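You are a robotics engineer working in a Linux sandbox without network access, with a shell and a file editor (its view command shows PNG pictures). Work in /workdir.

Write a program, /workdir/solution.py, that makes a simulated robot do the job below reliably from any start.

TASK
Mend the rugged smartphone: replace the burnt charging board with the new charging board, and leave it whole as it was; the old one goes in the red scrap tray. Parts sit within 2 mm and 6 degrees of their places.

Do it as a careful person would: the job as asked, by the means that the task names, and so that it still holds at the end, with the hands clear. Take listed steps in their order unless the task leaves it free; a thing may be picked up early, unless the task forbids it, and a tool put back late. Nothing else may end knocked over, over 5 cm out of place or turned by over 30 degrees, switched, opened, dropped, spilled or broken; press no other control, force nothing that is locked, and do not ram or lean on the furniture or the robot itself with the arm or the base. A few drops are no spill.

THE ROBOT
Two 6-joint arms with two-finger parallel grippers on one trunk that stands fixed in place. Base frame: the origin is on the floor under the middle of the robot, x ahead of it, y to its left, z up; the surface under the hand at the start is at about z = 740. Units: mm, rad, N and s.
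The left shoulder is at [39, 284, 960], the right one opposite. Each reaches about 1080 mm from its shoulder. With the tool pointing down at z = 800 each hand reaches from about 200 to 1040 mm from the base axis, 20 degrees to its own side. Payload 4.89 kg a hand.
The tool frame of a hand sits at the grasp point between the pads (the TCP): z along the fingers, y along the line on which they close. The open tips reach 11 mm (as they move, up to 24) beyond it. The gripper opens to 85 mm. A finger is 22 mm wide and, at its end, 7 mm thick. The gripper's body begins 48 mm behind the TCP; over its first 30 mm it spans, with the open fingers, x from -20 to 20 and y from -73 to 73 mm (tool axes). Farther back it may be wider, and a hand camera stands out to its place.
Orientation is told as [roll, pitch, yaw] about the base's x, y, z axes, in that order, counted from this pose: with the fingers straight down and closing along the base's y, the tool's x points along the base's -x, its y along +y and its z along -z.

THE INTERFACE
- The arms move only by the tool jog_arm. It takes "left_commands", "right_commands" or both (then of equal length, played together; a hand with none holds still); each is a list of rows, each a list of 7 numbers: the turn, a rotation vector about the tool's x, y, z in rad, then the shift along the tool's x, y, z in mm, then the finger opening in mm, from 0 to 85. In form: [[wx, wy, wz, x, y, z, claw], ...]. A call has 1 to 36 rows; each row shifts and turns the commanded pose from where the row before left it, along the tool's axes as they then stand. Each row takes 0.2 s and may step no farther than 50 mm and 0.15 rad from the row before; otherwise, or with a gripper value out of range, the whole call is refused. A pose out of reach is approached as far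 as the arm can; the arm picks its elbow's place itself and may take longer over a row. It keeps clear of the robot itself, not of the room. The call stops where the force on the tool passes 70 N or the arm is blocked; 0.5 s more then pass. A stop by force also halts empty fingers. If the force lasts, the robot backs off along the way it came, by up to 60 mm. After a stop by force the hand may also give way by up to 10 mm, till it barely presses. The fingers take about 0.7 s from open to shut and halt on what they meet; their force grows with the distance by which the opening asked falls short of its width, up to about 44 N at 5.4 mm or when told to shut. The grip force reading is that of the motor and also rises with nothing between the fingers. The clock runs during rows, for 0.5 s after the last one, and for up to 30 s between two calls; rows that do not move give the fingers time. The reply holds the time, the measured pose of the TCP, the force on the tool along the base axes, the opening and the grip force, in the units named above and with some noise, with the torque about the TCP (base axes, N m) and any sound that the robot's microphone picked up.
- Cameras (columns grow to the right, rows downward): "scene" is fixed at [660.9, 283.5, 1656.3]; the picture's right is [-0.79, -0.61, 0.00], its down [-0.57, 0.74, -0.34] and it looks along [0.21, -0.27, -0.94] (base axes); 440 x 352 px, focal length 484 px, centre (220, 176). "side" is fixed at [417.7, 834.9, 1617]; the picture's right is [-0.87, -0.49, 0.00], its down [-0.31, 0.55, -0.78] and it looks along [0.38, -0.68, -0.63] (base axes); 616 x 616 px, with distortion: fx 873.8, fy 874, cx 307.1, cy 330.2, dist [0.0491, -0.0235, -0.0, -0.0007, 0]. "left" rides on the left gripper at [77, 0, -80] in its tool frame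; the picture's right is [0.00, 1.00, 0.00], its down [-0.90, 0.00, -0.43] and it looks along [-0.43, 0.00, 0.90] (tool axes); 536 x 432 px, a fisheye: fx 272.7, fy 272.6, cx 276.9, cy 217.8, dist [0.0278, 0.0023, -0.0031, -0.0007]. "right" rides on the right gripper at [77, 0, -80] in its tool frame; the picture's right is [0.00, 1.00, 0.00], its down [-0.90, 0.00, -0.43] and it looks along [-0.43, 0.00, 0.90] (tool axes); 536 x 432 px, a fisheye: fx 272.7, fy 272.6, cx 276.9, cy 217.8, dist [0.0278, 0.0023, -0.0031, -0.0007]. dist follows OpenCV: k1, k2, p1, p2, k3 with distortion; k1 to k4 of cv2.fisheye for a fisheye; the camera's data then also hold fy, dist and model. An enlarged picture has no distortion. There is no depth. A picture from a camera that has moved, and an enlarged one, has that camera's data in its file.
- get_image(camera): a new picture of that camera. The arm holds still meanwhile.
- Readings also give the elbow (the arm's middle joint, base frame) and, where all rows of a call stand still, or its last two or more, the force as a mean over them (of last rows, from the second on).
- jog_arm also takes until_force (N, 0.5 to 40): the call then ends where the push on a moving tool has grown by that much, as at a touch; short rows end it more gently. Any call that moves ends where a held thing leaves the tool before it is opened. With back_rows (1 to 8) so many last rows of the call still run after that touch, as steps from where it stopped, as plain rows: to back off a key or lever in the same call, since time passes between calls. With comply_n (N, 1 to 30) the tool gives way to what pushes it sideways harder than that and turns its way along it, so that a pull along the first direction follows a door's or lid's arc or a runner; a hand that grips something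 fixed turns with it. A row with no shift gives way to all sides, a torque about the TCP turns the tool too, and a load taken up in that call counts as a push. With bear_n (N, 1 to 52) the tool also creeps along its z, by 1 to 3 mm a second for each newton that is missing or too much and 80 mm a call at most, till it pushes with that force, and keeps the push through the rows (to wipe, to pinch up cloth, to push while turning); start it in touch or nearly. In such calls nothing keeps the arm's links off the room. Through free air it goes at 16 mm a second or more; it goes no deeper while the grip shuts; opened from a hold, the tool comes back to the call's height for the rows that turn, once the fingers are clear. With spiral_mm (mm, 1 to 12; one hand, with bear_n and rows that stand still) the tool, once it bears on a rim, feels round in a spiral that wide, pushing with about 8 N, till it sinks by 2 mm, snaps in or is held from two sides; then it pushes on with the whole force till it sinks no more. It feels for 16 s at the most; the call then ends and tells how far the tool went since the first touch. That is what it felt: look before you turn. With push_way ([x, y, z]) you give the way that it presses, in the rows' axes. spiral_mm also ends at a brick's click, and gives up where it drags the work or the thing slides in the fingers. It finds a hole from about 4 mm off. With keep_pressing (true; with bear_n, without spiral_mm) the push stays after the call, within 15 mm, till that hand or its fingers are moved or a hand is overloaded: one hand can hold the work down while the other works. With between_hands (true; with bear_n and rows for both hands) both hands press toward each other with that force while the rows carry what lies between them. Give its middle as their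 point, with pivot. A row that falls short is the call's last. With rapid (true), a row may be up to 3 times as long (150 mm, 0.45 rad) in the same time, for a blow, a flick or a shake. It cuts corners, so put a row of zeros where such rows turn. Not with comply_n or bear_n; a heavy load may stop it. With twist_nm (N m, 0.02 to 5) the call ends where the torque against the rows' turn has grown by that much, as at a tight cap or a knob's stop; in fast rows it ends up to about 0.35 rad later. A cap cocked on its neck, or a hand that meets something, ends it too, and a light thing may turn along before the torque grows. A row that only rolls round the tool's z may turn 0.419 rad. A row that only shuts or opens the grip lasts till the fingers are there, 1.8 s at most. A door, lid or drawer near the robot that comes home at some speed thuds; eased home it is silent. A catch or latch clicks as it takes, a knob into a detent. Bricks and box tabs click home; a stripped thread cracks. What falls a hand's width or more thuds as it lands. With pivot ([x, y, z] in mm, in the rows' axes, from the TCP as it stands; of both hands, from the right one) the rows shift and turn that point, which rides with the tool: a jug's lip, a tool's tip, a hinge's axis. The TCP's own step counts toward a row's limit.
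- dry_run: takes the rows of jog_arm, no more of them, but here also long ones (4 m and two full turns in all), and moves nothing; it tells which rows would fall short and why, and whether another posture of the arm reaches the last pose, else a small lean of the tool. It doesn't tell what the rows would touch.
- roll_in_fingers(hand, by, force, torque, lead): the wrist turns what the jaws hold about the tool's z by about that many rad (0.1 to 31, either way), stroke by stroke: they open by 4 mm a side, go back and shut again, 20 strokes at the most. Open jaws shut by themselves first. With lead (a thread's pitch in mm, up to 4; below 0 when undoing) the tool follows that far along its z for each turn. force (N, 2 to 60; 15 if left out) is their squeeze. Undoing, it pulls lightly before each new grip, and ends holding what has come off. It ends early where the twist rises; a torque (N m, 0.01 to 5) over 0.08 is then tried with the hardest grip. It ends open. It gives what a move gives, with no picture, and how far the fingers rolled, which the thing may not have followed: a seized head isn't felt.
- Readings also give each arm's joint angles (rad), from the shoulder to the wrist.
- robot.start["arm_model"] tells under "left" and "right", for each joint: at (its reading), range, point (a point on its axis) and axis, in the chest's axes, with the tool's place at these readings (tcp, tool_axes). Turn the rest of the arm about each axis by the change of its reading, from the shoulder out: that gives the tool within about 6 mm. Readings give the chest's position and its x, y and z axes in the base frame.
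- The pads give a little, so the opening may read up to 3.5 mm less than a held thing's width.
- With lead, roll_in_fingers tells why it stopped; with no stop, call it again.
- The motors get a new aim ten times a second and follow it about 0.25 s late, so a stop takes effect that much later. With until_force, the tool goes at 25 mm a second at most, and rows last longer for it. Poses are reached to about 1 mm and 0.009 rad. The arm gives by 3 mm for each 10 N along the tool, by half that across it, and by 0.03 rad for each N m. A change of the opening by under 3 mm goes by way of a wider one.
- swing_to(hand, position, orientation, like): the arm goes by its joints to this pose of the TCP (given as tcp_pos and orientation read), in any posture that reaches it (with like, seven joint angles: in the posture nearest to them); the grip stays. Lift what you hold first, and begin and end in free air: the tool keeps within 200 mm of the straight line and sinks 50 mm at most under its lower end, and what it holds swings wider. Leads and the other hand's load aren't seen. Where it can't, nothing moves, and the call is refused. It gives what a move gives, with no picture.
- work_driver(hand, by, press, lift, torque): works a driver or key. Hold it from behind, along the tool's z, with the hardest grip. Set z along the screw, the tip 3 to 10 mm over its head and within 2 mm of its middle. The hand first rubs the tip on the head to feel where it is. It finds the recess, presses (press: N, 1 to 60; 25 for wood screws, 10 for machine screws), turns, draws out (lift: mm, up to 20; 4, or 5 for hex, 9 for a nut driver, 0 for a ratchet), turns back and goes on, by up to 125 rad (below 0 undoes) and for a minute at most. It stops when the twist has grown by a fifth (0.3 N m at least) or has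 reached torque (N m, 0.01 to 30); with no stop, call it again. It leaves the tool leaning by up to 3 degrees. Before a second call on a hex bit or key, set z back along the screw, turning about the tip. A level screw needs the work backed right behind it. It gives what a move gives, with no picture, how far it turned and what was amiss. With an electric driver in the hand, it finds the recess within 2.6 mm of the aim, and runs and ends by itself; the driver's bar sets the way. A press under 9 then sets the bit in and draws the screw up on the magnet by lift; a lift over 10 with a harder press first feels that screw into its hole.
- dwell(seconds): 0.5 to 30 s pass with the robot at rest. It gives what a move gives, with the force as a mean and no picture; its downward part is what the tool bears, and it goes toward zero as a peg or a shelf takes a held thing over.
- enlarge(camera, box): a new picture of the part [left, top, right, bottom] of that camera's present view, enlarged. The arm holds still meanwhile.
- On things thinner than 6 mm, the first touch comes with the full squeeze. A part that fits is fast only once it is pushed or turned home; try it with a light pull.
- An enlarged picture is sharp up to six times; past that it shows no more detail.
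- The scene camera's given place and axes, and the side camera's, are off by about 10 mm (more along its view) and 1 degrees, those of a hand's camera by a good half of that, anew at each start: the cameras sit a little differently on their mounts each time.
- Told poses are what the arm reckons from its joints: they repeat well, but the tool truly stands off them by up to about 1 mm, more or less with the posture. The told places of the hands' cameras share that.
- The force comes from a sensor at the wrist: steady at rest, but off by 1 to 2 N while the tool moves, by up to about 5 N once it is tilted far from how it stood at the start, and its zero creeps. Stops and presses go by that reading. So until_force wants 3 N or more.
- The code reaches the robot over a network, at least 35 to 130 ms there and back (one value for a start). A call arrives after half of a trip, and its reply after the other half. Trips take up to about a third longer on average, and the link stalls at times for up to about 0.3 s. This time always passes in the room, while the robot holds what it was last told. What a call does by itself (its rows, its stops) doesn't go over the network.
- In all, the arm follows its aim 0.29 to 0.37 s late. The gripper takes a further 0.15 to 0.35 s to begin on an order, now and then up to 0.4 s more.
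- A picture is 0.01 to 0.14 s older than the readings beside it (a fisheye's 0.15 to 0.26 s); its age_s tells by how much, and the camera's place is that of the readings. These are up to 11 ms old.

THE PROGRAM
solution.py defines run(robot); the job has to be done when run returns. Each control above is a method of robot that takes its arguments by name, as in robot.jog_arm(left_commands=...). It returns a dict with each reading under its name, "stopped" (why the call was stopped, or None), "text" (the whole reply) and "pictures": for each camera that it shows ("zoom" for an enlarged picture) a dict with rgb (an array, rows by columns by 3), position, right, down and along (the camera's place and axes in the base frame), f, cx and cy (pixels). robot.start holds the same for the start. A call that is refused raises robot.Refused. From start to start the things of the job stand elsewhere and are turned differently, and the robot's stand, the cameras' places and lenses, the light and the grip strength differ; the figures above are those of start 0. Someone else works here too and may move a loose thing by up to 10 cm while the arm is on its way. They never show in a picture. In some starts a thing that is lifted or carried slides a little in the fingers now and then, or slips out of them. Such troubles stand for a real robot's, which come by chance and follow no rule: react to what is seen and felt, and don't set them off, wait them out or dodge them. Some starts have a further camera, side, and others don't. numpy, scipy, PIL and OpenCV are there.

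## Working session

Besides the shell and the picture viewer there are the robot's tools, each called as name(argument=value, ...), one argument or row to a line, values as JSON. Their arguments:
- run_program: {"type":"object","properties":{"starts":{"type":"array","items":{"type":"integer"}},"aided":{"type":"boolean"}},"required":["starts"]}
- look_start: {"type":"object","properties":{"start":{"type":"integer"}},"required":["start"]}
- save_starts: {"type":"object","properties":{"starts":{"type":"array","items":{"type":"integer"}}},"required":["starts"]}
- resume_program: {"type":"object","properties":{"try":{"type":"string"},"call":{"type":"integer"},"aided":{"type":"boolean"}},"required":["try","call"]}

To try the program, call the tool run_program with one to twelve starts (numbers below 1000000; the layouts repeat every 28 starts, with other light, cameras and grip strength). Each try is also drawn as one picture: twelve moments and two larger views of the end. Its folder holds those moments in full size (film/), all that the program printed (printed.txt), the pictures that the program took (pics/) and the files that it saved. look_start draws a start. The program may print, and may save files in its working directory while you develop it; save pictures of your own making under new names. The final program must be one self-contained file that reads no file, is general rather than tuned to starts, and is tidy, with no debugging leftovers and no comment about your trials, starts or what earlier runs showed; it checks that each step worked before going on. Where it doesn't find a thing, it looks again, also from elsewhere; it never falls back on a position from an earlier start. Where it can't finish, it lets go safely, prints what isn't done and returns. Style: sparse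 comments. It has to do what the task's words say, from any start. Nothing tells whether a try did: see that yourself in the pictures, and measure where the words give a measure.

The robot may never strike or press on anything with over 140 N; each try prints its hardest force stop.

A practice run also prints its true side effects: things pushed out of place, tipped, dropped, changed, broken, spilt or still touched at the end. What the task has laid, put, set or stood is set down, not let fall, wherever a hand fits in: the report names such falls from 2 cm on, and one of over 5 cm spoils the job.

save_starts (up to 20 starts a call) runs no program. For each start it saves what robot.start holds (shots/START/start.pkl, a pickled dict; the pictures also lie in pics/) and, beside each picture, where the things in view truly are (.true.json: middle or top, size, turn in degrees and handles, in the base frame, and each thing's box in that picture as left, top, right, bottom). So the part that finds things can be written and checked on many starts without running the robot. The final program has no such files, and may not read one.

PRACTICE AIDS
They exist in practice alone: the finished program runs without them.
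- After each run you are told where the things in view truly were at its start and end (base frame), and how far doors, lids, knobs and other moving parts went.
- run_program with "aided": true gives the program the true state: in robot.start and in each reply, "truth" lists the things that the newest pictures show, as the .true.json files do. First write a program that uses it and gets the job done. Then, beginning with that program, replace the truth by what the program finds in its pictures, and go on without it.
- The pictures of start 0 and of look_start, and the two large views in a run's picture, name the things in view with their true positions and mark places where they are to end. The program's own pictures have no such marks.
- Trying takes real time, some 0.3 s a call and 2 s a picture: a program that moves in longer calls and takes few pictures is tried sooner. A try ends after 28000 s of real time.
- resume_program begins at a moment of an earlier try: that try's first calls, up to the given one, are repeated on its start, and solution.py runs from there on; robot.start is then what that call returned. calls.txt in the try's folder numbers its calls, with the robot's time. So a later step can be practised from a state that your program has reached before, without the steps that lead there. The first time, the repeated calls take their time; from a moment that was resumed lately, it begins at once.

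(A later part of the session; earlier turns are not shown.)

```bash
cd /workdir && cat dev/p2.py
```

```text
# The things. Each frame lies under the middle of its thing, with x toward the phone's camera end.

Box = namedtuple('Box', 'length width low top x y', defaults=(0.0, 0.0))
Grasp = namedtuple('Grasp', 'pose width worth')
Place = namedtuple('Place', 'base pose slack ways')  # slack: x, y, z, tilt, heading; ways: (cost, pose in the place)
PLAY = 6.0
CORNERS = [(1, -1), (1, 1), (-1, -1), (-1, 1)]
POSTS = [(60.2 * i, 23.2 * j) for i, j in CORNERS]
HOLES = [60, 20, -20, -60]


def grid(box, pitch):
    spans = (box.x - box.length / 2, box.length), (box.y - box.width / 2, box.width), (box.low, box.top - box.low)
    return np.array(list(product(*(a + np.linspace(0, d, math.ceil(d / pitch) + 1) for a, d in spans))))


def usual(x, z, lean, width):
    """A grasp across y with the fingers' near lower corner at (x, z)."""
    return Grasp(shift(x, 0, z) @ turn(y=-lean) @ DOWN @ shift(-11, 0, -tip(width)), width, 1.0)


class Thing:
    """model is what the camera sees of it, boxes what the fingers meet, turns its symmetry about z."""

    def __init__(self, name, model, boxes, turns=1, need=0.6, grasps=(), latches=False, loose=False):
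        self.name, self.model, self.boxes, self.need = name, model, boxes, need
        self.twins, self.period = [turn(z=2 * math.pi * k / turns) for k in range(turns)], 2 * math.pi / turns
        self.grasps, self.latches, self.loose = list(grasps), latches, loose
        self.points = np.vstack([grid(box, 4) for box in boxes])
        self.radius = norm(self.points[:, :2], axis=1).max()
        self.pose = self.seat = self.spare = None
        self.latched = False

    def twin(self, pose, like):
        """Of the poses that look the same, the one nearest to another."""
        return max((pose @ T for T in self.twins), key=lambda T: np.trace(T[:3, :3].T @ like[:3, :3]))

    def any_grasps(self):
        """All ways to take one of its boxes between the fingers, whatever lies around it."""
        found = []
        frames = [turn(z=k * math.pi / 2) for k in range(4)] + [turn(x=k * math.pi / 2) for k in (1, -1)]
        offsets = np.array(list(product(np.arange(-18, 19, 1.5), np.arange(-10, 10.1, 1))))
        clouds = [grid(box, 1.5) for box in self.boxes]

        def covered(points, margin):
            inside = np.abs(points[:, 0] - offsets[:, :1]) < 11 + margin
            return np.sum(inside & (points[:, 2] < offsets[:, 1:] + margin), 1)

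        for frame, cloud in product(frames, clouds):
            centre = shift(*cloud.mean(0)) @ frame
            local, width = apply(inv(centre), np.vstack(clouds)), np.ptp(apply(inv(centre), cloud)[:, 1])
            out = np.abs(local[:, 1]) - width / 2
            flank, beyond = (np.unique(local[rows] * [1, 0, 1], axis=0) for rows in (np.abs(out) < 0.1, out > 0.3))
            if not 3 < width < 75 or np.ptp(cloud[:, 0]) < 5 or np.any(norm(beyond, axis=1) < 1.2):
                continue
            for lean in np.radians(np.arange(0, 360, 9)):
                R = turn(y=-lean) @ DOWN
                area = covered(apply(inv(R), flank), -0.8) / len(flank) * np.prod(np.ptp(flank, axis=0)[::2])
                for k in np.flatnonzero((area > 5) & (covered(apply(inv(R), beyond), 0.7) == 0)):
                    x, z = offsets[k]
                    worth = math.sqrt(min(area[k], 40) / 40) - 0.008 * abs(x) - 0.15 * (width > 40)
                    found.append(Grasp(centre @ R @ shift(x, 0, z - tip(width)), width, worth))
        return found


def make_phone():
    boxes = [Box(199, 109, 0, 14), Box(136, 62, 14, 18), Box(48, 44, 18, 25, -6), Box(2, 48, 18, 23, -31),
             Box(30, 50, 18, 24.5, 39), Box(14, 14, 24, 32, 41, 12)]
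    for (i, j), post in zip(CORNERS, POSTS):
        boxes += [Box(40, 6, 14, 19, 54.5 * i, 34 * j), Box(6, 25, 14, 19, 71.5 * i, 24.5 * j),
                  Box(68, 3, 14, 29, 34 * i, 29.5 * j), Box(3, 31, 14, 29, 66.5 * i, 15.5 * j),
                  Box(8, 8, 18, 32, *post), Box(5, 6, 18, 22, -49 + 10.5 * i, 12 * j)]
    return Thing('phone', [solid(orange, 15, 15, 5, 32.3, 40.7, *post) for post in POSTS], boxes, 2)


def make_guard(k):
    model = [solid(orange, 4.4, 4.4, 2.2, -5.6, 0), solid(orange, 15, 15, 5, 0.3, 8.7)]
    boxes = [Box(15, 6, 0, 9), Box(6, 15, 0, 9), Box(12, 12, 0, 9), Box(4, 4, -6, 0)]
    leaning = [usual(-11 + 15 * min(a, 0.4), 1 - 1.25 * min(a, 0.4), a, 15) for a in np.radians(np.arange(0, 37, 2))]
    grasps = [g._replace(pose=turn(z=i * math.pi / 2) @ g.pose) for g in leaning for i in range(4)]
    return Thing(f'corner guard {k + 1}', model, boxes, 4, 0.7, grasps, latches=True)


def make_cover():
    model = [solid(green, 136, 61.9, 8.5, 2.2, 2.7), mark(against(green), 16, 16, 3, 2.4, 41, 12)]
    return Thing('back cover', model, [Box(136, 62, 0, 3), Box(70, 36, 3, 10)], grasps=[usual(-11, 4, 0, 36)])


def make_cable():
    model = [solid(orange, 73.7, 9.8, 0.5, 1.1, 1.5), mark(pale, 24, 9.8, 1, 3.8)]
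    boxes = [Box(74, 10, 0, 1.5), Box(24, 10, 0, 4)]
    return Thing('link cable', model, boxes, 2, grasps=[usual(-11, 0.2, 0, 10)], latches=True)


def make_speaker():
    model = [solid(dark, 12, 26, 1.4, 0.3, 4.9, shaded=True), mark(light, 7.2, 15.2, 2.3, 5.2, weight=3)]
    return Thing('loudspeaker', model, [Box(12, 26, 0, 5)], 2, grasps=[usual(-0.3, 1, 0, 26)], latches=True)


def make_board(name, cue, marks):
    model = [solid(cue, 22, 26, 1.2, 0.4, 2.5, shaded=True), *marks]
    return Thing(name, model, [Box(22, 26, 0, 3.5), Box(4, 9, 3.5, 5, 7.5, -5)], grasps=[usual(-2, 0, 0.3, 26)])


def make_holders():
    holes = [mark(dark, 6, 6, 3, 10, 0, y) for y in HOLES]
    rails = [Box(6, 126, 3, 11, x) for x in (-28, 28)]
    walls = [Box(100, 6, 4, 25, 0, y) for y in (-34.5, 34.5)] + [Box(6, 75, 4, 25, x) for x in (-47, 47)]
    return (Thing('pin block', [mark(pale, 30, 150, 4, 10), *holes], [Box(30, 150, 0, 10)], 2, 0.55, loose=True),
            Thing('cover rest', [solid(against(mat), 100, 130, 3, 0, 3)], [Box(100, 130, 0, 3), *rails], 2, 0.4,
                  loose=True),
            Thing('scrap tray', [solid(red, 100, 75, 11, 1, 24, shaded=True)], [Box(100, 75, 0, 4), *walls], 2, 0.5,
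                  loose=True),
            Thing('spares rest', [], [Box(24, 50, 0, 3), *(Box(5.5, 46, 3, 11, x) for x in (-6.5, 6.5))]))


def gripper(widths):
    """Points on the outside of the gripper, in the tool frame, when it is opened for each of these widths."""
    across = np.linspace(0, 7 + PLAY / 2, 4)
    finger = np.array([(x, y, 0) for x in np.linspace(-11, 11, 9) for y in across]
                      + [(x, y, -z) for x in (-11, 11) for y in across for z in (3, 6, 9, 13, 18, 26, 38)]
                      + [(x, y, z) for x in (-7, 7) for y, z in ((13, -11), (17, -13), (32, -45))])
    finger = finger + np.c_[0 * widths, widths / 2, tip(widths)][:, None]
    body = [*product((-20, 20), (-73, 0, 73), (-48,)), *product((60, 95), (-25, 0, 25), (-68, -95))]
    return np.hstack([finger, finger * [1, -1, 1], np.broadcast_to(body, (len(widths), len(body), 3))])


class Stuck(Exception):
    """The job cannot go on."""


class Upset(Exception):
    """A move did not go as meant: the load slipped, or the arm did not get there."""


class Hand:
    def __init__(self, robot, side):
        self.robot, self.side = robot, side
        self.sound, self.holds = '', None
        self.read(robot.start)
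        self.aim, self.claw = self.pose.copy(), min(85.0, self.opening)
        model = robot.start['arm_model'][side]
        points, n, z = np.array(model['point']), np.array(model['axis'][1]), np.array(model['tool_axes'][2])
        wrist = points[6] + z * ((points[5] - points[6]) @ z)
        self.base = points[0] + robot.start['chest position']
        self.span = sum(norm(np.cross(points[b] - points[a], n)) for a, b in ((1, 3), (3, 4)))
        self.length, self.link = norm(model['tcp'] - wrist), norm(wrist - points[5])
        self.offset = (wrist - points[0]) @ n

    def read(self, reply):
        self.pose = shift(*reply[self.side + '_tcp_pos'])
        self.pose[:3, :3] = Rotation.from_euler('xyz', reply[self.side + '_orientation']).as_matrix() @ DOWN[:3, :3]
        self.opening = reply[self.side + '_opening']
        self.stopped = reply.get('stopped') or ''
        heard = ' '.join(line for line in reply.get('text', '').split('\n') if line.startswith('heard'))
        if 'snap' in heard or 'pop' in heard:
            self.sound = max(('snap', 'pop'), key=heard.rfind)

    def reaches(self, T):
        w = T[..., :3, 3] - self.length * T[..., :3, 2] - self.base
        a = np.arctan2(w[..., 1], w[..., 0]) - np.arcsin(np.clip(self.offset / norm(w[..., :2], axis=-1), -1, 1))
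        n = np.stack([-np.sin(a), np.cos(a), 0 * a], -1)
        link = np.cross(T[..., :3, 2], n)
        link *= self.link / norm(link, axis=-1, keepdims=True)
        return norm(w - self.offset * n - link, axis=-1) < self.span - 10

    def within(self, T):
        """The pose, drawn toward the shoulder as far as the reach needs."""
        T = T.copy()
        while not self.reaches(T):
            T[:2, 3] += 0.004 * (self.base[:2] - T[:2, 3])
        return T

    def play(self, rows, **options):
        self.read(self.robot.jog_arm(**{self.side + '_commands': rows}, **options))
        self.claw = rows[-1][6]
        for row in rows:
            self.aim = self.aim @ shift(*row[3:6]) @ turn(*row[:3])
        off = inv(self.aim) @ self.pose
        if self.stopped or options or norm(off[:3, 3]) > 2.5 or norm(spin(off)) > 0.02:
            self.aim = self.pose.copy()
        if self.holds is not None and abs(self.opening - self.holds) > 2:
            raise Upset
        return not self.stopped

    def move(self, *goals, step=45.0, claw=None, rest=0, **options):
        claw = float(self.claw if claw is None else claw)
        rows, T = [], self.aim
        for goal in goals:
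            w, d = spin(inv(T) @ goal), goal[:3, 3] - T[:3, 3]
            n = max(1, math.ceil(norm(d) / step), math.ceil(norm(w) / 0.14))
            for i in range(n):
                rows.append([float(v) for v in (*w / n, *(T @ turn(*w * i / n))[:3, :3].T @ d / n, claw)])
            T = goal
        rows += [[0.0] * 6 + [claw]] * rest
        return all(self.play(rows[i:i + 36], **options) for i in range(0, len(rows), 36))

    def grip(self, claw):
        self.holds = None
        self.play([[0.0] * 6 + [float(min(85, claw))]])

    def rise(self, height, **options):
        return self.move(shift(z=height) @ self.aim, **options)

    def feel(self, z, force=3):
        """Straight down to a touch that is expected at height z."""
        steps = [shift(z=z + d - self.pose[2, 3]) @ self.aim for d in range(3, -5, -1) if z + d < self.pose[2, 3]]
        return not self.move(*steps or [self.aim], step=2.5, until_force=force)

    def centre(self, goal):
        """The arm lands up to 1 mm off, so it steps aside and comes back until it stands true."""
        for k in range(10):
            miss, twist = goal[:3, 3] - self.pose[:3, 3], spin(goal @ inv(self.pose))
            if norm(miss[:2]) < 0.3 + 0.03 * k and norm(twist) < 0.007 + 0.001 * k:
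                return
            if norm(miss) > 5:
                raise Upset
            T = turn(*twist * (abs(twist) > 0.0045)) @ self.aim
            T[:3, 3] = self.aim[:3, 3] + 0.7 * miss
            self.move(shift(2 * math.cos(2.4 * k), 2 * math.sin(2.4 * k), 2) @ T, T)
```

```bash
cd /workdir && sed -n 1,330p dev/p3.py
```

```text
class Bench:
    """What is known of the things on the bench, and the looking that keeps it true."""

    def __init__(self, robot):
        self.robot, self.hand = robot, Hand(robot, 'left')
        self.table, self.mount, self.load = 740.0, np.eye(4), np.zeros((0, 3))
        self.lens = View(robot.start['pictures']['left'], self.hand.pose, self.hand.opening, self.mount)
        self.phone, self.guards = make_phone(), [make_guard(k) for k in range(4)]
        self.cover, self.cable, self.speaker = make_cover(), make_cable(), make_speaker()
        self.burnt = make_board('burnt charging board', dark, [mark(green, 4.5, 4.5, 2.25, 2.7, -0.4, -9.55, weight=2),
                                                               mark(green, 4.2, 4.2, 2.1, 2.7, 6.6, 9.55, weight=2)])
        self.board = make_board('new charging board', blue, [mark(black, 4.1, 9, 0.4, 2.8, 7.5, -5, 1.2, weight=2)])
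        self.block, self.rest, self.tray, self.stand = make_holders()
        self.ground = Thing('mat', [], [Box(1, 1, -1, 0)])
        self.stack = [*self.guards, self.cover, self.cable, self.speaker, self.burnt]
        self.things = [self.phone, *self.stack, self.board, self.block, self.rest, self.tray, self.stand]

    def others(self, thing=None):
        return [t for t in self.things if t is not thing and t.pose is not None]

    def relief(self, without, margin):
        """A function that tells the height of what lies under points, with all outlines widened by the margin."""
        corner, shapes = np.array([350, -500]), []
        for thing in self.others(without):
            for box in thing.boxes:
                box = Box(*np.maximum(np.add(box[:2], 2 * margin), 0.1), *box[2:])
                points = apply(thing.pose, grid(box, 999))
                shapes.append((points[:, 2].max(), cv2.convexHull(np.int32((points[:, 1::-1] - corner[::-1]) * 32))))
        height = np.full((1700, 2400), self.table, np.float32)
        for top, outline in sorted(shapes, key=lambda shape: shape[0]):
            cv2.fillConvexPoly(height, outline, float(max(top, self.table)), shift=4)

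        def under(points):
            index = np.clip(((points[..., :2] - corner) * 2 + 0.5).astype(int), 0, np.array(height.shape) - 1)
            return height[index[..., 0], index[..., 1]]
        return under

    def travel(self, goal, stay_up=False, **options):
        """Up, across at a height that clears everything, and down."""
        hand, step = self.hand, 45 if self.hand.holds is None else 20
        points = np.vstack([*gripper(np.array([15.0, hand.opening, options.get('claw', 15)])), self.load])
        top = max([apply(t.pose, t.points)[:, 2].max() for t in self.others()] + [self.table + 32])
        for _ in range(3):
            a, b = hand.aim.copy(), goal.copy()
            swing = turn(z=(heading(b) - heading(a)) / 2)
            middle = swing @ a @ turn(*spin(inv(swing @ a) @ inv(swing) @ b) / 2)
            z = top + 7 - min((points @ T[2, :3]).min() for T in (a, middle, b))
            a[2, 3], b[2, 3] = max(a[2, 3], z), max(b[2, 3], z)
            middle[:3, 3] = (a[:3, 3] + b[:3, 3]) / 2
            b = hand.within(b)
            if not hand.move(a, a, hand.within(middle), b, step=step, **options):
                break
            if apart(hand.pose, b) < 3 and norm(spin(inv(b) @ hand.pose)) < 0.03:
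                if not stay_up and apart(b, goal) > 0.1:
                    hand.move(goal, step=step, **options)
                return
        raise Upset

    def go_see(self, T, point, claw=85):
        """To this pose, leaning about the point where the reach needs it, and long enough at rest for a picture."""
        hand = self.hand
        if self.phone.pose is not None:
            T = shift(min(0, self.phone.pose[0, 3] + 135 - T[0, 3])) @ T  # a sign stands behind the mat
        axis = np.cross(hand.base - point, [0, 0, -1])
        poses = [shift(*point) @ turn(*rad(lean) * axis / norm(axis)) @ shift(*-point) @ T for lean in range(0, 25, 3)]
        goal = next(filter(hand.reaches, poses), poses[-1])
        try:
            self.travel(goal, True, claw=claw if hand.holds is None else 0, rest=3)
        except Upset:
            hand.rise(0, rest=3)

    def above(self, point, height, yaw=0.0, x=0.0, y=0.0):
        point = np.r_[point[:2], self.table + 15]
        self.go_see(shift(*point[:2], self.table + height) @ turn(z=yaw) @ shift(x, y) @ DOWN, point)

    def picture(self, point=None, size=None):
        """The whole view, or an enlarged one of a field of this size around the point."""
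        hand, lens = self.hand, self.lens
        if point is None:
            return View(self.robot.get_image(camera='left')['pictures']['left'], hand.pose, hand.opening, self.mount)
        lens.pose = hand.pose @ self.mount @ inv(lens.tool) @ lens.told
        frame = np.array(lens.rgb.shape[1::-1])
        half = np.clip(lens.f[0] * math.atan(size / 2 / norm(point - lens.pose[:3, 3])), 20, frame.min() / 2)
        centre = np.clip(lens.project(point), half, frame - half)
        reply = self.robot.enlarge(camera='left', box=[int(v) for v in (*(centre - half), *(centre + half))])
        return View(reply['pictures']['zoom'], hand.pose, hand.opening, self.mount)

    def portrait(self, thing, pose, margin=35):
        return self.picture(apply(pose, thing.model[-1].points.mean(0) * [0, 0, 1]), 2 * thing.radius + margin)

    def find_phone(self):
        """Finds the phone by its guards, and from them how the hand camera truly sits."""
        phone = self.phone
        for x, y in ((720, 60), (760, -150), (760, 260), (600, 60)):
            self.above((x, y), 290)
            found = search(phone.model, [self.picture()], (760, y), (300, 330), [self.table], math.pi)
            if any(worth > 0.6 and self.gauge(phone.twin(pose, np.eye(4))) for pose, worth in islice(found, 2)):
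                return
        raise Stuck('the phone was not found')

    def gauge(self, pose):
        phone, hand, views, apparent = self.phone, self.hand, [], []
        for yaw, x, y in ((1.57, 0, 0), (0, -10, 55), (0, -10, -55), (-1.57, 0, 0)):
            self.above(pose[:3, 3], 110, yaw, x, y)
            views.append(self.picture(apply(pose, np.array([0, 0, 36])), 175))
            found = search(phone.model, views[-1:], pose[:2, 3], 35, self.table + np.array([-10, 0, 10]), math.pi)
            apparent += [fit(phone.model, views[-1:], phone.twin(seen, pose), (5, 5, 10, 0.02, 0.02, 0.05), 6).pose
                         for seen, _ in islice(found, 1)]
        if len(apparent) < len(views):
            return False
        _, pose, error = calibrate(views, phone.model, apparent, pose)
        if error > 1.5:
            return False
        hump = shift(z=39 + tip(0)) @ shift(*pose[:3, 3]) @ DOWN
        self.travel(shift(z=25) @ hump, claw=0, rest=2)
        touches = [math.inf]
        for depth in (0, 0, 8, 8, 16, 16):
            if hand.feel(hump[2, 3] - depth):
                touches.append(hand.pose[2, 3])
                hand.rise(6)
                if abs(touches[-1] - touches[-2]) < 1:
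                    break
        else:
            return False
        error = np.mean(touches[-2:]) - hump[2, 3]
        self.table += error
        self.mount, pose, _ = calibrate(views, phone.model, [pose] * len(views), shift(z=error) @ pose)
        lids = [fit(self.cover.model, views, pose @ T @ shift(z=29), (1, 1, 1, 0, 0, 0.01), 2) for T in phone.twins]
        phone.pose = pose @ phone.twins[np.argmax([lid.score for lid in lids])]
        self.ground.pose = shift(z=self.table)
        seats = [(*post, 32) for post in POSTS] + [(0, 0, 29), (-7, -5, 25), (-53.7, 0, 24), (-49, 0, 20)]
        for part, seat in zip(self.stack, seats):
            part.pose = phone.pose @ shift(*seat)
        return True

    def survey(self):
        middle, views = self.phone.pose[:3, 3] - [40, 0, 0], []
        for y in (-110, 110):
            self.above(middle, 260, 0, -20, y)
            views.append(self.picture())
        for thing, z in ((self.block, 0), (self.tray, 0), (self.rest, 0), (self.board, 11)):
            poses = self.guesses(thing, views, middle, (260, 380), [self.table + z], 4)
            if not any(self.examine(thing, thing.twin(pose, np.eye(4))) for pose in poses):
                self.find(thing, middle)

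    def glance(self, thing):
        """Whether one picture shows the thing level and about where it is thought to be."""
        freedom, reach = ((4, 4, 0.3, 0, 0, 0.04), 8) if thing.loose else ((1.5, 1.5, 0.15, 0.003, 0.003, 0.05), 4)
        found = fit(thing.model, [self.portrait(thing, thing.pose)], thing.pose, freedom, reach)
        if found.share < thing.need + 0.1 * (not thing.loose) or apart(found.pose, thing.pose) > 0.6 * reach:
            return False
        thing.pose = found.pose
        return True

    def stays(self, base):
        """Whether a holder still stands where it stood; if not, it is found anew."""
        if not base.loose or self.glance(base):
            return True
        if not self.examine(base, base.pose):
            self.find(base, base.pose[:3, 3])
        return False

    def rival(self, thing, pose):
        """Whether another thing of the same look is known to be there."""
        alike = self.guards if thing in self.guards else [self.burnt, self.board] if thing is self.burnt else []
        return any(t is not thing and t.pose is not None and norm((t.pose - pose)[:2, 3]) < 8 for t in alike)

    def guesses(self, thing, views, middle, span, heights, count):
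        """Level poses at which the thing may be, by all its features and by its bare shape, as if face down."""
        bare, under, poses = [body for body in thing.model if not body.flat], self.relief(thing, 2), []
        models = [thing.model] + [bare] * (0 < len(bare) < len(thing.model))
        for k, model in enumerate(models):
            found = search(model, views, middle, span, heights, thing.period, under)
            found = islice((pose for pose, _ in found if not self.rival(thing, pose)), 6 * count)
            if thing.radius < 25:
                fits = [fit(model, views, pose, (2, 2, 3, 0.1, 0.1, 0.1), 3) for pose in found]
                found = [f.pose for f in sorted(fits, key=lambda f: -f.score)]
            for pose in found:
                if len(poses) < count * (k + 1) // len(models) and all(apart(pose, other) > 6 for other in poses):
                    poses.append(shift(*pose[:3, 3]) @ turn(z=heading(pose)))
        return poses

    def attitudes(self, thing):
        if thing in self.guards:
            return [turn(z=rad(yaw)) @ turn(y=rad(lean)) for lean in (0, 25, 51, 90, 135, 180)
                    for yaw in range(0, 360 if lean % 180 else 90, 30)]
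        leans = [(0, 0), (180, 0)] + [v for a in (-22, 22, -50, 50, -90, 90) for v in ((a, 0), (0, a))
                                      if abs(a) < 25 or thing.radius < 25 or (v[0] and thing is self.cable)]
        return [turn(z=yaw) @ turn(*np.radians(v)) for v in leans for yaw in np.arange(0, thing.period, math.pi / 2)]

    def identify(self, thing, views, poses):
        """The best fit, in any attitude, near these level poses."""
        if thing.loose:
            fits = [fit(thing.model, views, pose @ turn(z=yaw), (8, 8, 0.3, 0, 0, 0.08), 16)
                    for pose in poses for yaw in (0, math.pi / 2)]
            return fit(thing.model, views, max(fits, key=lambda f: f.score).pose, (4, 4, 0.3, 0, 0, 0.04), 6)
        low, high = self.relief(thing, -1), self.relief(thing, 1.5)
        homes = [self.phone.pose @ thing.seat.pose] if thing.seat else []
        if thing in self.guards:
            homes = [self.phone.pose @ shift(*post, 32) for post in POSTS]
            homes += [self.block.pose @ shift(0, y, 10) for y in HOLES]

        def rated(start, freedom, reach):
            """The fit, less what it sinks into other things or floats over them."""
            found = fit(thing.model, views, start, freedom, reach)
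            points = apply(found.pose, thing.points)
            amiss = max((low(points) - points[:, 2]).max(), (points[:, 2] - high(points)).min())
            if tilt(found.pose) < 0.5 and any(apart(found.pose, T) < 5 for T in homes):
                amiss = 0
            return found._replace(score=found.score - 6 * np.clip(amiss - 1.5, 0, 5) - 2 * tilt(found.pose))

        centre = shift(z=thing.model[-1].points[:, 2].mean())
        starts = [pose @ centre @ R @ inv(centre) for pose in poses for R in self.attitudes(thing)]
        fits = sorted((rated(T, (3, 3, 4, 0.2, 0.2, 0.2), 5) for T in starts), key=lambda f: -f.score)
        return max((rated(f.pose, (2, 2, 2, 0.15, 0.15, 0.15), 3) for f in fits[:5]), key=lambda f: f.score)

    def recognise(self, thing, views, pose):
        heights = [self.table] if thing.loose else np.arange(max(self.table, pose[2, 3] - 15), pose[2, 3] + 16, 3)
        return self.identify(thing, views, self.guesses(thing, views, pose[:2, 3], 18, heights, 2) + [pose])

    def examine(self, thing, pose):
        """Looks at a place from several sides. Returns the fit if the thing is there, in any attitude."""
        views = []
        for yaw in (0,) if thing.loose else sorted((-1.5, 0, 1.5), key=lambda a: -a * heading(self.hand.pose)):
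            self.above(pose[:3, 3], pose[2, 3] - self.table + 65 + 0.7 * thing.radius, yaw, 20)
            views.append(self.portrait(thing, pose, 55))
        found = self.recognise(thing, views, pose)
        if found.share < thing.need or found.score < 12 * (not thing.loose) or self.rival(thing, found.pose):
            return None
        thing.pose = thing.twin(found.pose, np.eye(4) if thing.pose is None else thing.pose)
        return found._replace(pose=thing.pose)

    def find(self, thing, near):
        """Searches the bench field by field, from this place outward. A doubtful find waits for further looks."""
        span, middle = 90 + 0.6 * thing.radius * thing.loose, self.phone.pose[:2, 3] - [40, 0]
        fields = [near[:2] + 1.6 * span * np.array(k) for k in product(range(-3, 4), range(-5, 6)) if any(k)]
        fields = sorted((f for f in fields if np.all(np.abs(f - middle) < [240, 400])), key=lambda f: norm(f - near[:2]))
        heights = self.table + np.arange(0, 1 if thing.loose else 40, 6)
        before, tried, doubtful = thing.pose, [], []
        for k, (field, yaw) in enumerate([(near[:2], a) for a in (0, -1.5, 1.5)] + [(f, 0) for f in fields]):
            views = []
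            for y in (-45, 45):
                self.above(field, 170, yaw, 25, y)
                views.append(self.picture(np.r_[field, self.table + 15], 2 * (span + thing.radius)))
            fits = [self.identify(thing, views, [pose]) for pose in self.guesses(thing, views, field, span, heights, 6)]
            fits = [f for f in fits if f.share > 0.75 * thing.need and f.score > -10 and not self.rival(thing, f.pose)]
            fits = [f for f in fits if all(apart(f.pose, T) > 6 for T in tried)]
            for guess in sorted(fits, key=lambda f: -f.score)[:2]:
                tried.append(guess.pose)
                found = self.examine(thing, guess.pose)
                if found and found.share > min(0.8, thing.need + 0.2):
                    return
                doubtful += [found] if found else []
                thing.pose = before
            if doubtful and k >= 2:
                thing.pose = max(doubtful, key=lambda f: f.score).pose
                return
        raise Stuck(f'the {thing.name} was not found')

    def free_spots(self, part, near):
        """Places on the bare mat with room for the part and the fingers, the nearest first."""
        if self.hand.holds is None:
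            self.above(near, 190, 0, -10)
        else:
            self.hand.rise(0, rest=3)
        pitch = 3
        points = lattice(np.array(near[:2]) - 260, (174, 174), pitch, self.table)
        bare = np.nan_to_num(plan_view([self.picture()], mat, points)) > 0.5
        bare = cv2.morphologyEx(np.uint8(bare), cv2.MORPH_CLOSE, np.ones((2, 2), np.uint8))
        bare[self.relief(part, 2)(points) > self.table + 1] = 0
        room = pitch * cv2.distanceTransform(np.pad(bare, 1), cv2.DIST_L2, 5)[1:-1, 1:-1]
        cost = norm(points[..., :2] - near[:2], axis=-1) + 6 * np.maximum(part.radius + 28 - room, 0)
        roomy, spots = room > max(part.radius + 6, 24), []
        for x, y, z in points[roomy][np.argsort(cost[roomy])]:
            if all(apart(shift(x, y), T) > 50 for T in spots) and self.hand.reaches(shift(x + 25, y, z + 60) @ DOWN):
                spots.append(shift(x, y))
                if len(spots) == 3:
                    break
        return spots


class Repair(Bench):
    def mat_place(self, part, near, leans=(0,)):
        ways = []
        for k, spot in enumerate(self.free_spots(part, near)):
            for lean, side, yaw in product(leans, range(4), np.radians(np.arange(-135, 181, 45))):
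                R = turn(z=yaw) @ turn(*rad(lean) * turn(z=side * math.pi / 2)[:3, 0])
                askew = abs(heading(part.twin(R, np.eye(4)) if part in self.guards else R))
                if lean or not side:
                    cost = 0.15 * k + (lean / 60 if lean else 0.2 * askew)
                    ways.append((cost, spot @ shift(z=-apply(R, part.points)[:, 2].min()) @ R))
        return Place(self.ground, np.eye(4), (math.inf, math.inf, 2, 0.1, math.inf), ways)

    def judge(self, part, leeway):
        """A function that rates tool poses by the reach, the lean and the room that the gripper has at them."""
        tight, wide = self.relief(part, 0.5), self.relief(part, 2)

        def rating(T, widths):
            lean, yaw, value = tilt(T @ DOWN), np.abs(heading(T)), np.full(len(T), -np.inf)
            i = np.flatnonzero((lean < rad(60)) & (yaw < 2.1) & (np.abs(T[:, 2, 1]) < 0.6))
            i = i[self.hand.reaches(T[i]) & self.hand.reaches(shift(z=45) @ T[i])]
            for j in np.array_split(i, len(i) // 4000 + 1):
                points = gripper(widths[j]) @ T[j, :3, :3].transpose(0, 2, 1) + T[j, None, :3, 3]
                room = [(points[..., 2] - under(points)).min(1) for under in (tight, wide)]
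                ample = 0 if leeway else 0.15 * np.clip(room[0], 0, 1) + 0.2 * (room[1] > 0)
                value[j] = np.where(room[0] > -leeway, ample, -np.inf)
            return value - 0.15 * yaw - 0.5 * lean ** 2 - 0.6 * np.maximum(-T[:, 0, 2], 0) ** 2
        return rating

    def choose(self, part, grasps, places, picking=True, leeway=0.0):
        """The best grasp with a way to set the part down, such that the gripper has room at both ends."""
        if not grasps:
            return None
        rating = self.judge(part, leeway)
        G, widths, worth = (np.array(column) for column in zip(*grasps))
        worth = worth + (rating(part.pose @ G, widths) if picking else 0)
        k, best = np.flatnonzero(worth > -np.inf), (-np.inf, None)
        ways = [(cost + extra, place, way) for extra, place in places for cost, way in place.ways]
        for cost, place, way in sorted(ways, key=lambda w: w[0]):
            k = k[worth[k] + 0.35 - cost > best[0]]
            if len(k):
                value = worth[k] + rating(place.base.pose @ place.pose @ way @ G[k], widths[k]) - cost
                if value.max() > best[0]:
                    best = value.max(), (grasps[k[value.argmax()]], place, way)
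        return best[1]

    def plan(self, part, place, failed):
        """The usual grasp if that will do; else any grasp that brings the part to a better place or attitude."""
        if tilt(part.pose) < 0.15 and len(failed) < 2:
            plan = self.choose(part, part.grasps, [(0, place)], leeway=1.5)
```

```bash
cd /workdir && sed -n 331,700p dev/p3.py
```

```text
            if plan:
                return plan
        grasps = [g._replace(worth=g.worth - 0.4 * sum(np.sum(g.pose[:3, :3] * f[:3, :3]) > 2.8 for f in failed))
                  for g in part.any_grasps() if part.pose[2] @ g.pose[:, 2] < -0.5]
        places = [(0.4, self.mat_place(part, part.pose[:3, 3], (0, 51, 75, 90, 110)))]
        places += [(0, part.spare)] if part.spare else []
        return self.choose(part, grasps, places) or self.choose(part, grasps, places, leeway=2)

    def hover(self, part, T, width, up=np.array([0, 0, 1.0])):
        """The lowest pose over T from which the gripper can step aside without touching."""
        under, points = self.relief(part, 3), apply(T, gripper(np.array([width]))[0])
        clear = (h for h in range(12, 60, 3) if np.all(points[:, 2] + h * up[2] > under(points + h * up) - 0.5))
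        return shift(*next(clear, 60) * up) @ T

    def pick(self, part, grasp):
        """Returns the grasp as it came to be, or None."""
        hand, T = self.hand, part.pose @ grasp.pose
        up = np.array([0, 0, 1]) - T[:3, 1] * T[2, 1]
        over = self.hover(part, T, grasp.width, up / norm(up))
        self.travel(over, claw=grasp.width + PLAY)
        hand.centre(over)
        hand.move(shift(*up / up[2] * (T[2, 3] - hand.pose[2, 3])) @ hand.aim, step=2, until_force=3)
        if hand.pose[2, 3] - T[2, 3] < 3:
            hand.grip(0)
            if abs(hand.opening - grasp.width) < 2:
                # The fingers centre and square the part; only what is off in their plane remains.
                off = inv(grasp.pose) @ inv(part.pose) @ hand.pose
                grasp = grasp._replace(pose=grasp.pose @ shift(off[0, 3], 0, off[2, 3]) @ turn(y=spin(off)[1]))
                hand.holds, self.load = hand.opening, apply(inv(grasp.pose), part.points)
                part.latched = False
                hand.move(shift(*6 * up) @ hand.aim, step=1.5)
                return grasp
            hand.grip(max(hand.opening, grasp.width) + PLAY)
        hand.move(over, step=5)
        return None

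    def in_hand(self, part, grasp):
        """The grasp as the camera shows it, for the part may have slid."""
        tool = self.hand.pose
        pose, level = tool @ inv(grasp.pose), turn(z=heading(tool))
        views = [self.portrait(part, pose)]
        best = firm = fit(part.model, views, pose, (0.2, 0.4, 0.2, 0, 0.003, 0.01), 2, level)
        for freedom, reach in (((0.1, 0.4, 2.5, 0.005, 0.02, 0.01), 5), ((2, 0.5, 4, 0.005, 0.2, 0.01), 8)):
            found = fit(part.model, views, pose, freedom, reach, level)
            if found.share > max(best.share + 0.17, 0.55):
                best = found
        if best is firm:
            return grasp._replace(pose=grasp.pose @ shift(y=tool[:, 1] @ (pose - firm.pose)[:, 3]))
        return grasp._replace(pose=inv(best.pose) @ tool)

    def deliver(self, part, grasp, place, way):
        hand, base, tight = self.hand, place.base, place.slack[0] < 5
        for _ in range(3):
            self.travel(base.pose @ place.pose @ way @ grasp.pose, True, rest=3)
            if self.stays(base):
                break
            plan = self.choose(part, [grasp], [(0, place)], False, 1.5)
            if plan is None:
                raise Upset
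            way = plan[2]
        else:
            self.travel(base.pose @ place.pose @ way @ grasp.pose, True, rest=3)
        goal = base.pose @ place.pose @ way
        for dx in (0, 0, 0.6, -0.6, 0):
            grasp = self.in_hand(part, grasp)
            T = shift(dx) @ goal @ grasp.pose
            over = self.hover(part, T, grasp.width)
            hand.move(over, step=10)
            hand.centre(over)
            hand.sound = ''
            touched = hand.feel(T[2, 3]) or hand.feel(T[2, 3] - 7)
            if hand.sound == 'snap' or (touched and hand.pose[2, 3] < T[2, 3] + 1.1) or not tight:
                break
            hand.move(over, step=4, rest=3)
        else:
            hand.feel(T[2, 3])
        self.let_go(grasp.width)
        part.pose, part.latched = goal, hand.sound == 'snap'

    def let_go(self, width):
        self.hand.grip(width + PLAY)
        self.load = np.zeros((0, 3))
        self.hand.rise(14, step=5)

    def set_aside(self, part):
        """Puts down whatever is left in the fingers, on the bare mat if it can."""
        hand = self.hand
        hand.holds = None
        if hand.claw == 0 and hand.opening > 2:
            hand.holds = hand.opening
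            with suppress(Upset):
                hand.rise(max(0, self.table + 75 - hand.pose[2, 3]), step=10)
                for spot in self.free_spots(part, hand.pose[:3, 3])[:1]:
                    self.travel(shift(*(spot - hand.pose)[:2, 3]) @ hand.aim, True)
                hand.feel(self.table + 20)
            self.let_go(hand.opening)
        self.load = np.zeros((0, 3))

    def touch(self, part, point, force):
        """Sets the edge of the shut tips on this point of the part."""
        poses = np.array([shift(*point) @ turn(z=rad(yaw)) @ shift(y=y) @ usual(0, 0, lean, 0).pose
                          for y, yaw, lean in product((0, -5, 5), range(-120, 121, 30), (0.3, 0.55))])
        offset = np.repeat([0, 0.3, 0.3], len(poses) // 3)
        for leeway in (0, 2, 4):
            value = self.judge(part, leeway)(poses, np.zeros(len(poses))) - offset
            if value.max() > -np.inf:
                T = poses[value.argmax()]
                self.travel(self.hover(part, T, 0.0), claw=0, rest=2)
                self.hand.sound = ''
                return self.hand.feel(T[2, 3], force)
        raise Stuck(f'the fingers cannot get at the {part.name}')

    def press(self, part):
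        top = max(box.top for box in part.boxes if not box.x)
        self.touch(part, apply(part.pose, np.array([0, 0, top])), 5)
        self.hand.rise(12, step=4)
        part.latched = self.hand.sound == 'snap'

    def nudge(self, part, attempt):
        """Drags a part that the fingers cannot get around toward the open, under a light touch."""
        points, under = apply(part.pose, part.points), self.relief(part, 5)
        ways = sorted((turn(z=rad(a))[:3, 0] for a in range(0, 360, 45)),
                      key=lambda w: sum(np.maximum(under(points + d * w) - points[:, 2], 0).sum() for d in (5, 10, 15)))
        if self.touch(part, points[points[:, 2] > points[:, 2].max() - 1].mean(0), 3):
            self.hand.rise(-0.8)
            self.hand.move(shift(*14 * ways[attempt % 3]) @ self.hand.aim, step=2, until_force=5)
        self.hand.rise(14, step=5)

    def lies(self, part, place, ease=1.0):
        goal = place.base.pose @ place.pose
        off = inv(goal) @ part.twin(part.pose, goal)
        return np.all(np.abs([*off[:3, 3], tilt(off), heading(off)]) < ease * np.array(place.slack))

    def settled(self, part, place, attempt):
        """Whether the part is in its place, and fast there if it has a latch."""
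        if place is not part.seat:
            return self.lies(part, place)
        if part.latches and not part.latched and attempt < 8:
            return False
        return self.lies(part, place, 1.7 if part.latched else min(1.7, 0.85 + 0.15 * attempt))

    def locate(self, part, T=None):
        """Looks for the part from over the tool pose T, then from all sides, then elsewhere.

        Returns whether it was seen from all sides."""
        if T is not None and tilt(part.pose) < 0.15:
            self.go_see(shift(z=48) @ T, part.pose[:3, 3], self.hand.claw if self.hand.claw > 10 else 40)
            if self.glance(part):
                return False
        found = self.examine(part, part.pose)
        if not found or found.share < 0.75:
            self.find(part, part.pose[:3, 3])
        return True

    def bring(self, part, place):
        """Takes the part to the place, as often as it takes until the pictures show it there."""
        hand, failed, presses = self.hand, [], 0
        plan = self.choose(part, part.grasps, [(0, place)], leeway=1.5)
        sure = self.locate(part, plan and part.pose @ plan[0].pose)
        if part.seat is None:
            ways = [(0.6 * bool(k), T) for k, T in enumerate(part.twins)]
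            part.seat = Place(self.phone, inv(self.phone.pose) @ part.pose, (1, 1, 0.9, 0.05, 0.06), ways)
        if part is self.board and abs(part.pose[2, 3] - self.table - 11) < 2:
            self.stand.pose = part.pose @ shift(z=-11)
        for attempt in range(24):
            if place is not part.seat and self.lies(part, place):
                self.stays(place.base)
            if self.settled(part, place, attempt):
                return
            nearly, source = place is part.seat and self.lies(part, place, 3), part.pose[:3, 3]
            try:
                if nearly and not sure:
                    sure = self.locate(part)
                elif nearly and presses < 2 - part.latches:
                    presses += 1
                    self.press(part)
                    sure = self.locate(part)
                elif len(failed) > 2 or not (plan := self.plan(part, place, failed)):
                    self.nudge(part, attempt)
                    failed, sure = [], self.locate(part)
                else:
                    failed.append(plan[0].pose)
                    grasp = self.pick(part, plan[0])
                    if grasp:
                        failed, presses = [], 0
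                        self.deliver(part, grasp, *plan[1:])
                    sure = self.locate(part, shift(z=-14) @ hand.pose if grasp else None)
            except Upset:
                self.set_aside(part)
                back = source - hand.pose[:3, 3]
                self.find(part, hand.pose[:3, 3] + back * min(1, 50 / (norm(back) + 1)))
                sure = True
        raise Stuck(f'the {part.name} would not stay in its place')

    def prepare(self):
        Hand(self.robot, 'right').move(shift(450, -450, 1100) @ DOWN)
        self.find_phone()
        self.survey()
        self.stand.pose = self.board.pose @ shift(z=-11)
        self.assign()

    def assign(self):
        """Where the parts go when they are out of the phone."""
        yaws = [(0, turn(z=rad(a))) for a in range(0, 360, 10)]
        for guard, y in zip(self.guards, HOLES):
            guard.spare = Place(self.block, shift(0, y, 10), (3, 3, 2.5, 0.15, math.inf), yaws)
        self.cover.spare = Place(self.rest, shift(z=11), (20, 25, 2, 0.1, math.inf), [(0, T) for T in self.rest.twins])
        ways = [(0.6 * a + 0.01 * abs(x), shift(x, 0, 11 * math.sin(a) + z) @ T @ turn(y=-a) @ turn(x=flip))
                for a, x, (_, T) in product((0, 0.1, 0.2, 0.3, 0.4), (0, -15, 15), yaws)
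                for flip, z in ((0, 0), (math.pi, 3.5))]
        self.burnt.spare = Place(self.tray, shift(z=4), (46, 34, 14, math.inf, math.inf), ways)

    def take_out(self, part):
        self.bring(part, part.spare or self.mat_place(part, self.phone.pose[:3, 3]))

    def put_in(self, part):
        part.seat = part.seat or self.burnt.seat
        self.bring(part, part.seat)


def run(robot):
    job = Repair(robot)
    steps = [('take out', job.take_out, part) for part in job.stack]
    steps += [('put in', job.put_in, part) for part in [job.board, *job.stack[-2::-1]]]
    try:
        job.prepare()
        while steps:
            _, action, part = steps[0]
            action(part)
            steps.pop(0)
        print('Done: the new charging board is in, the phone is closed and the burnt board is in the scrap tray.')
    except (Stuck, Upset, robot.Refused) as trouble:
        job.set_aside(steps[0][2])
        print(f'Stopped: {str(trouble) or "the arm did not get where it had to"}.')
        print('Not done:', ', '.join(f'{verb} the {part.name}' for verb, _, part in steps) + '.')
    job.hand.rise(max(0, job.table + 180 - job.hand.pose[2, 3]), claw=85)
```

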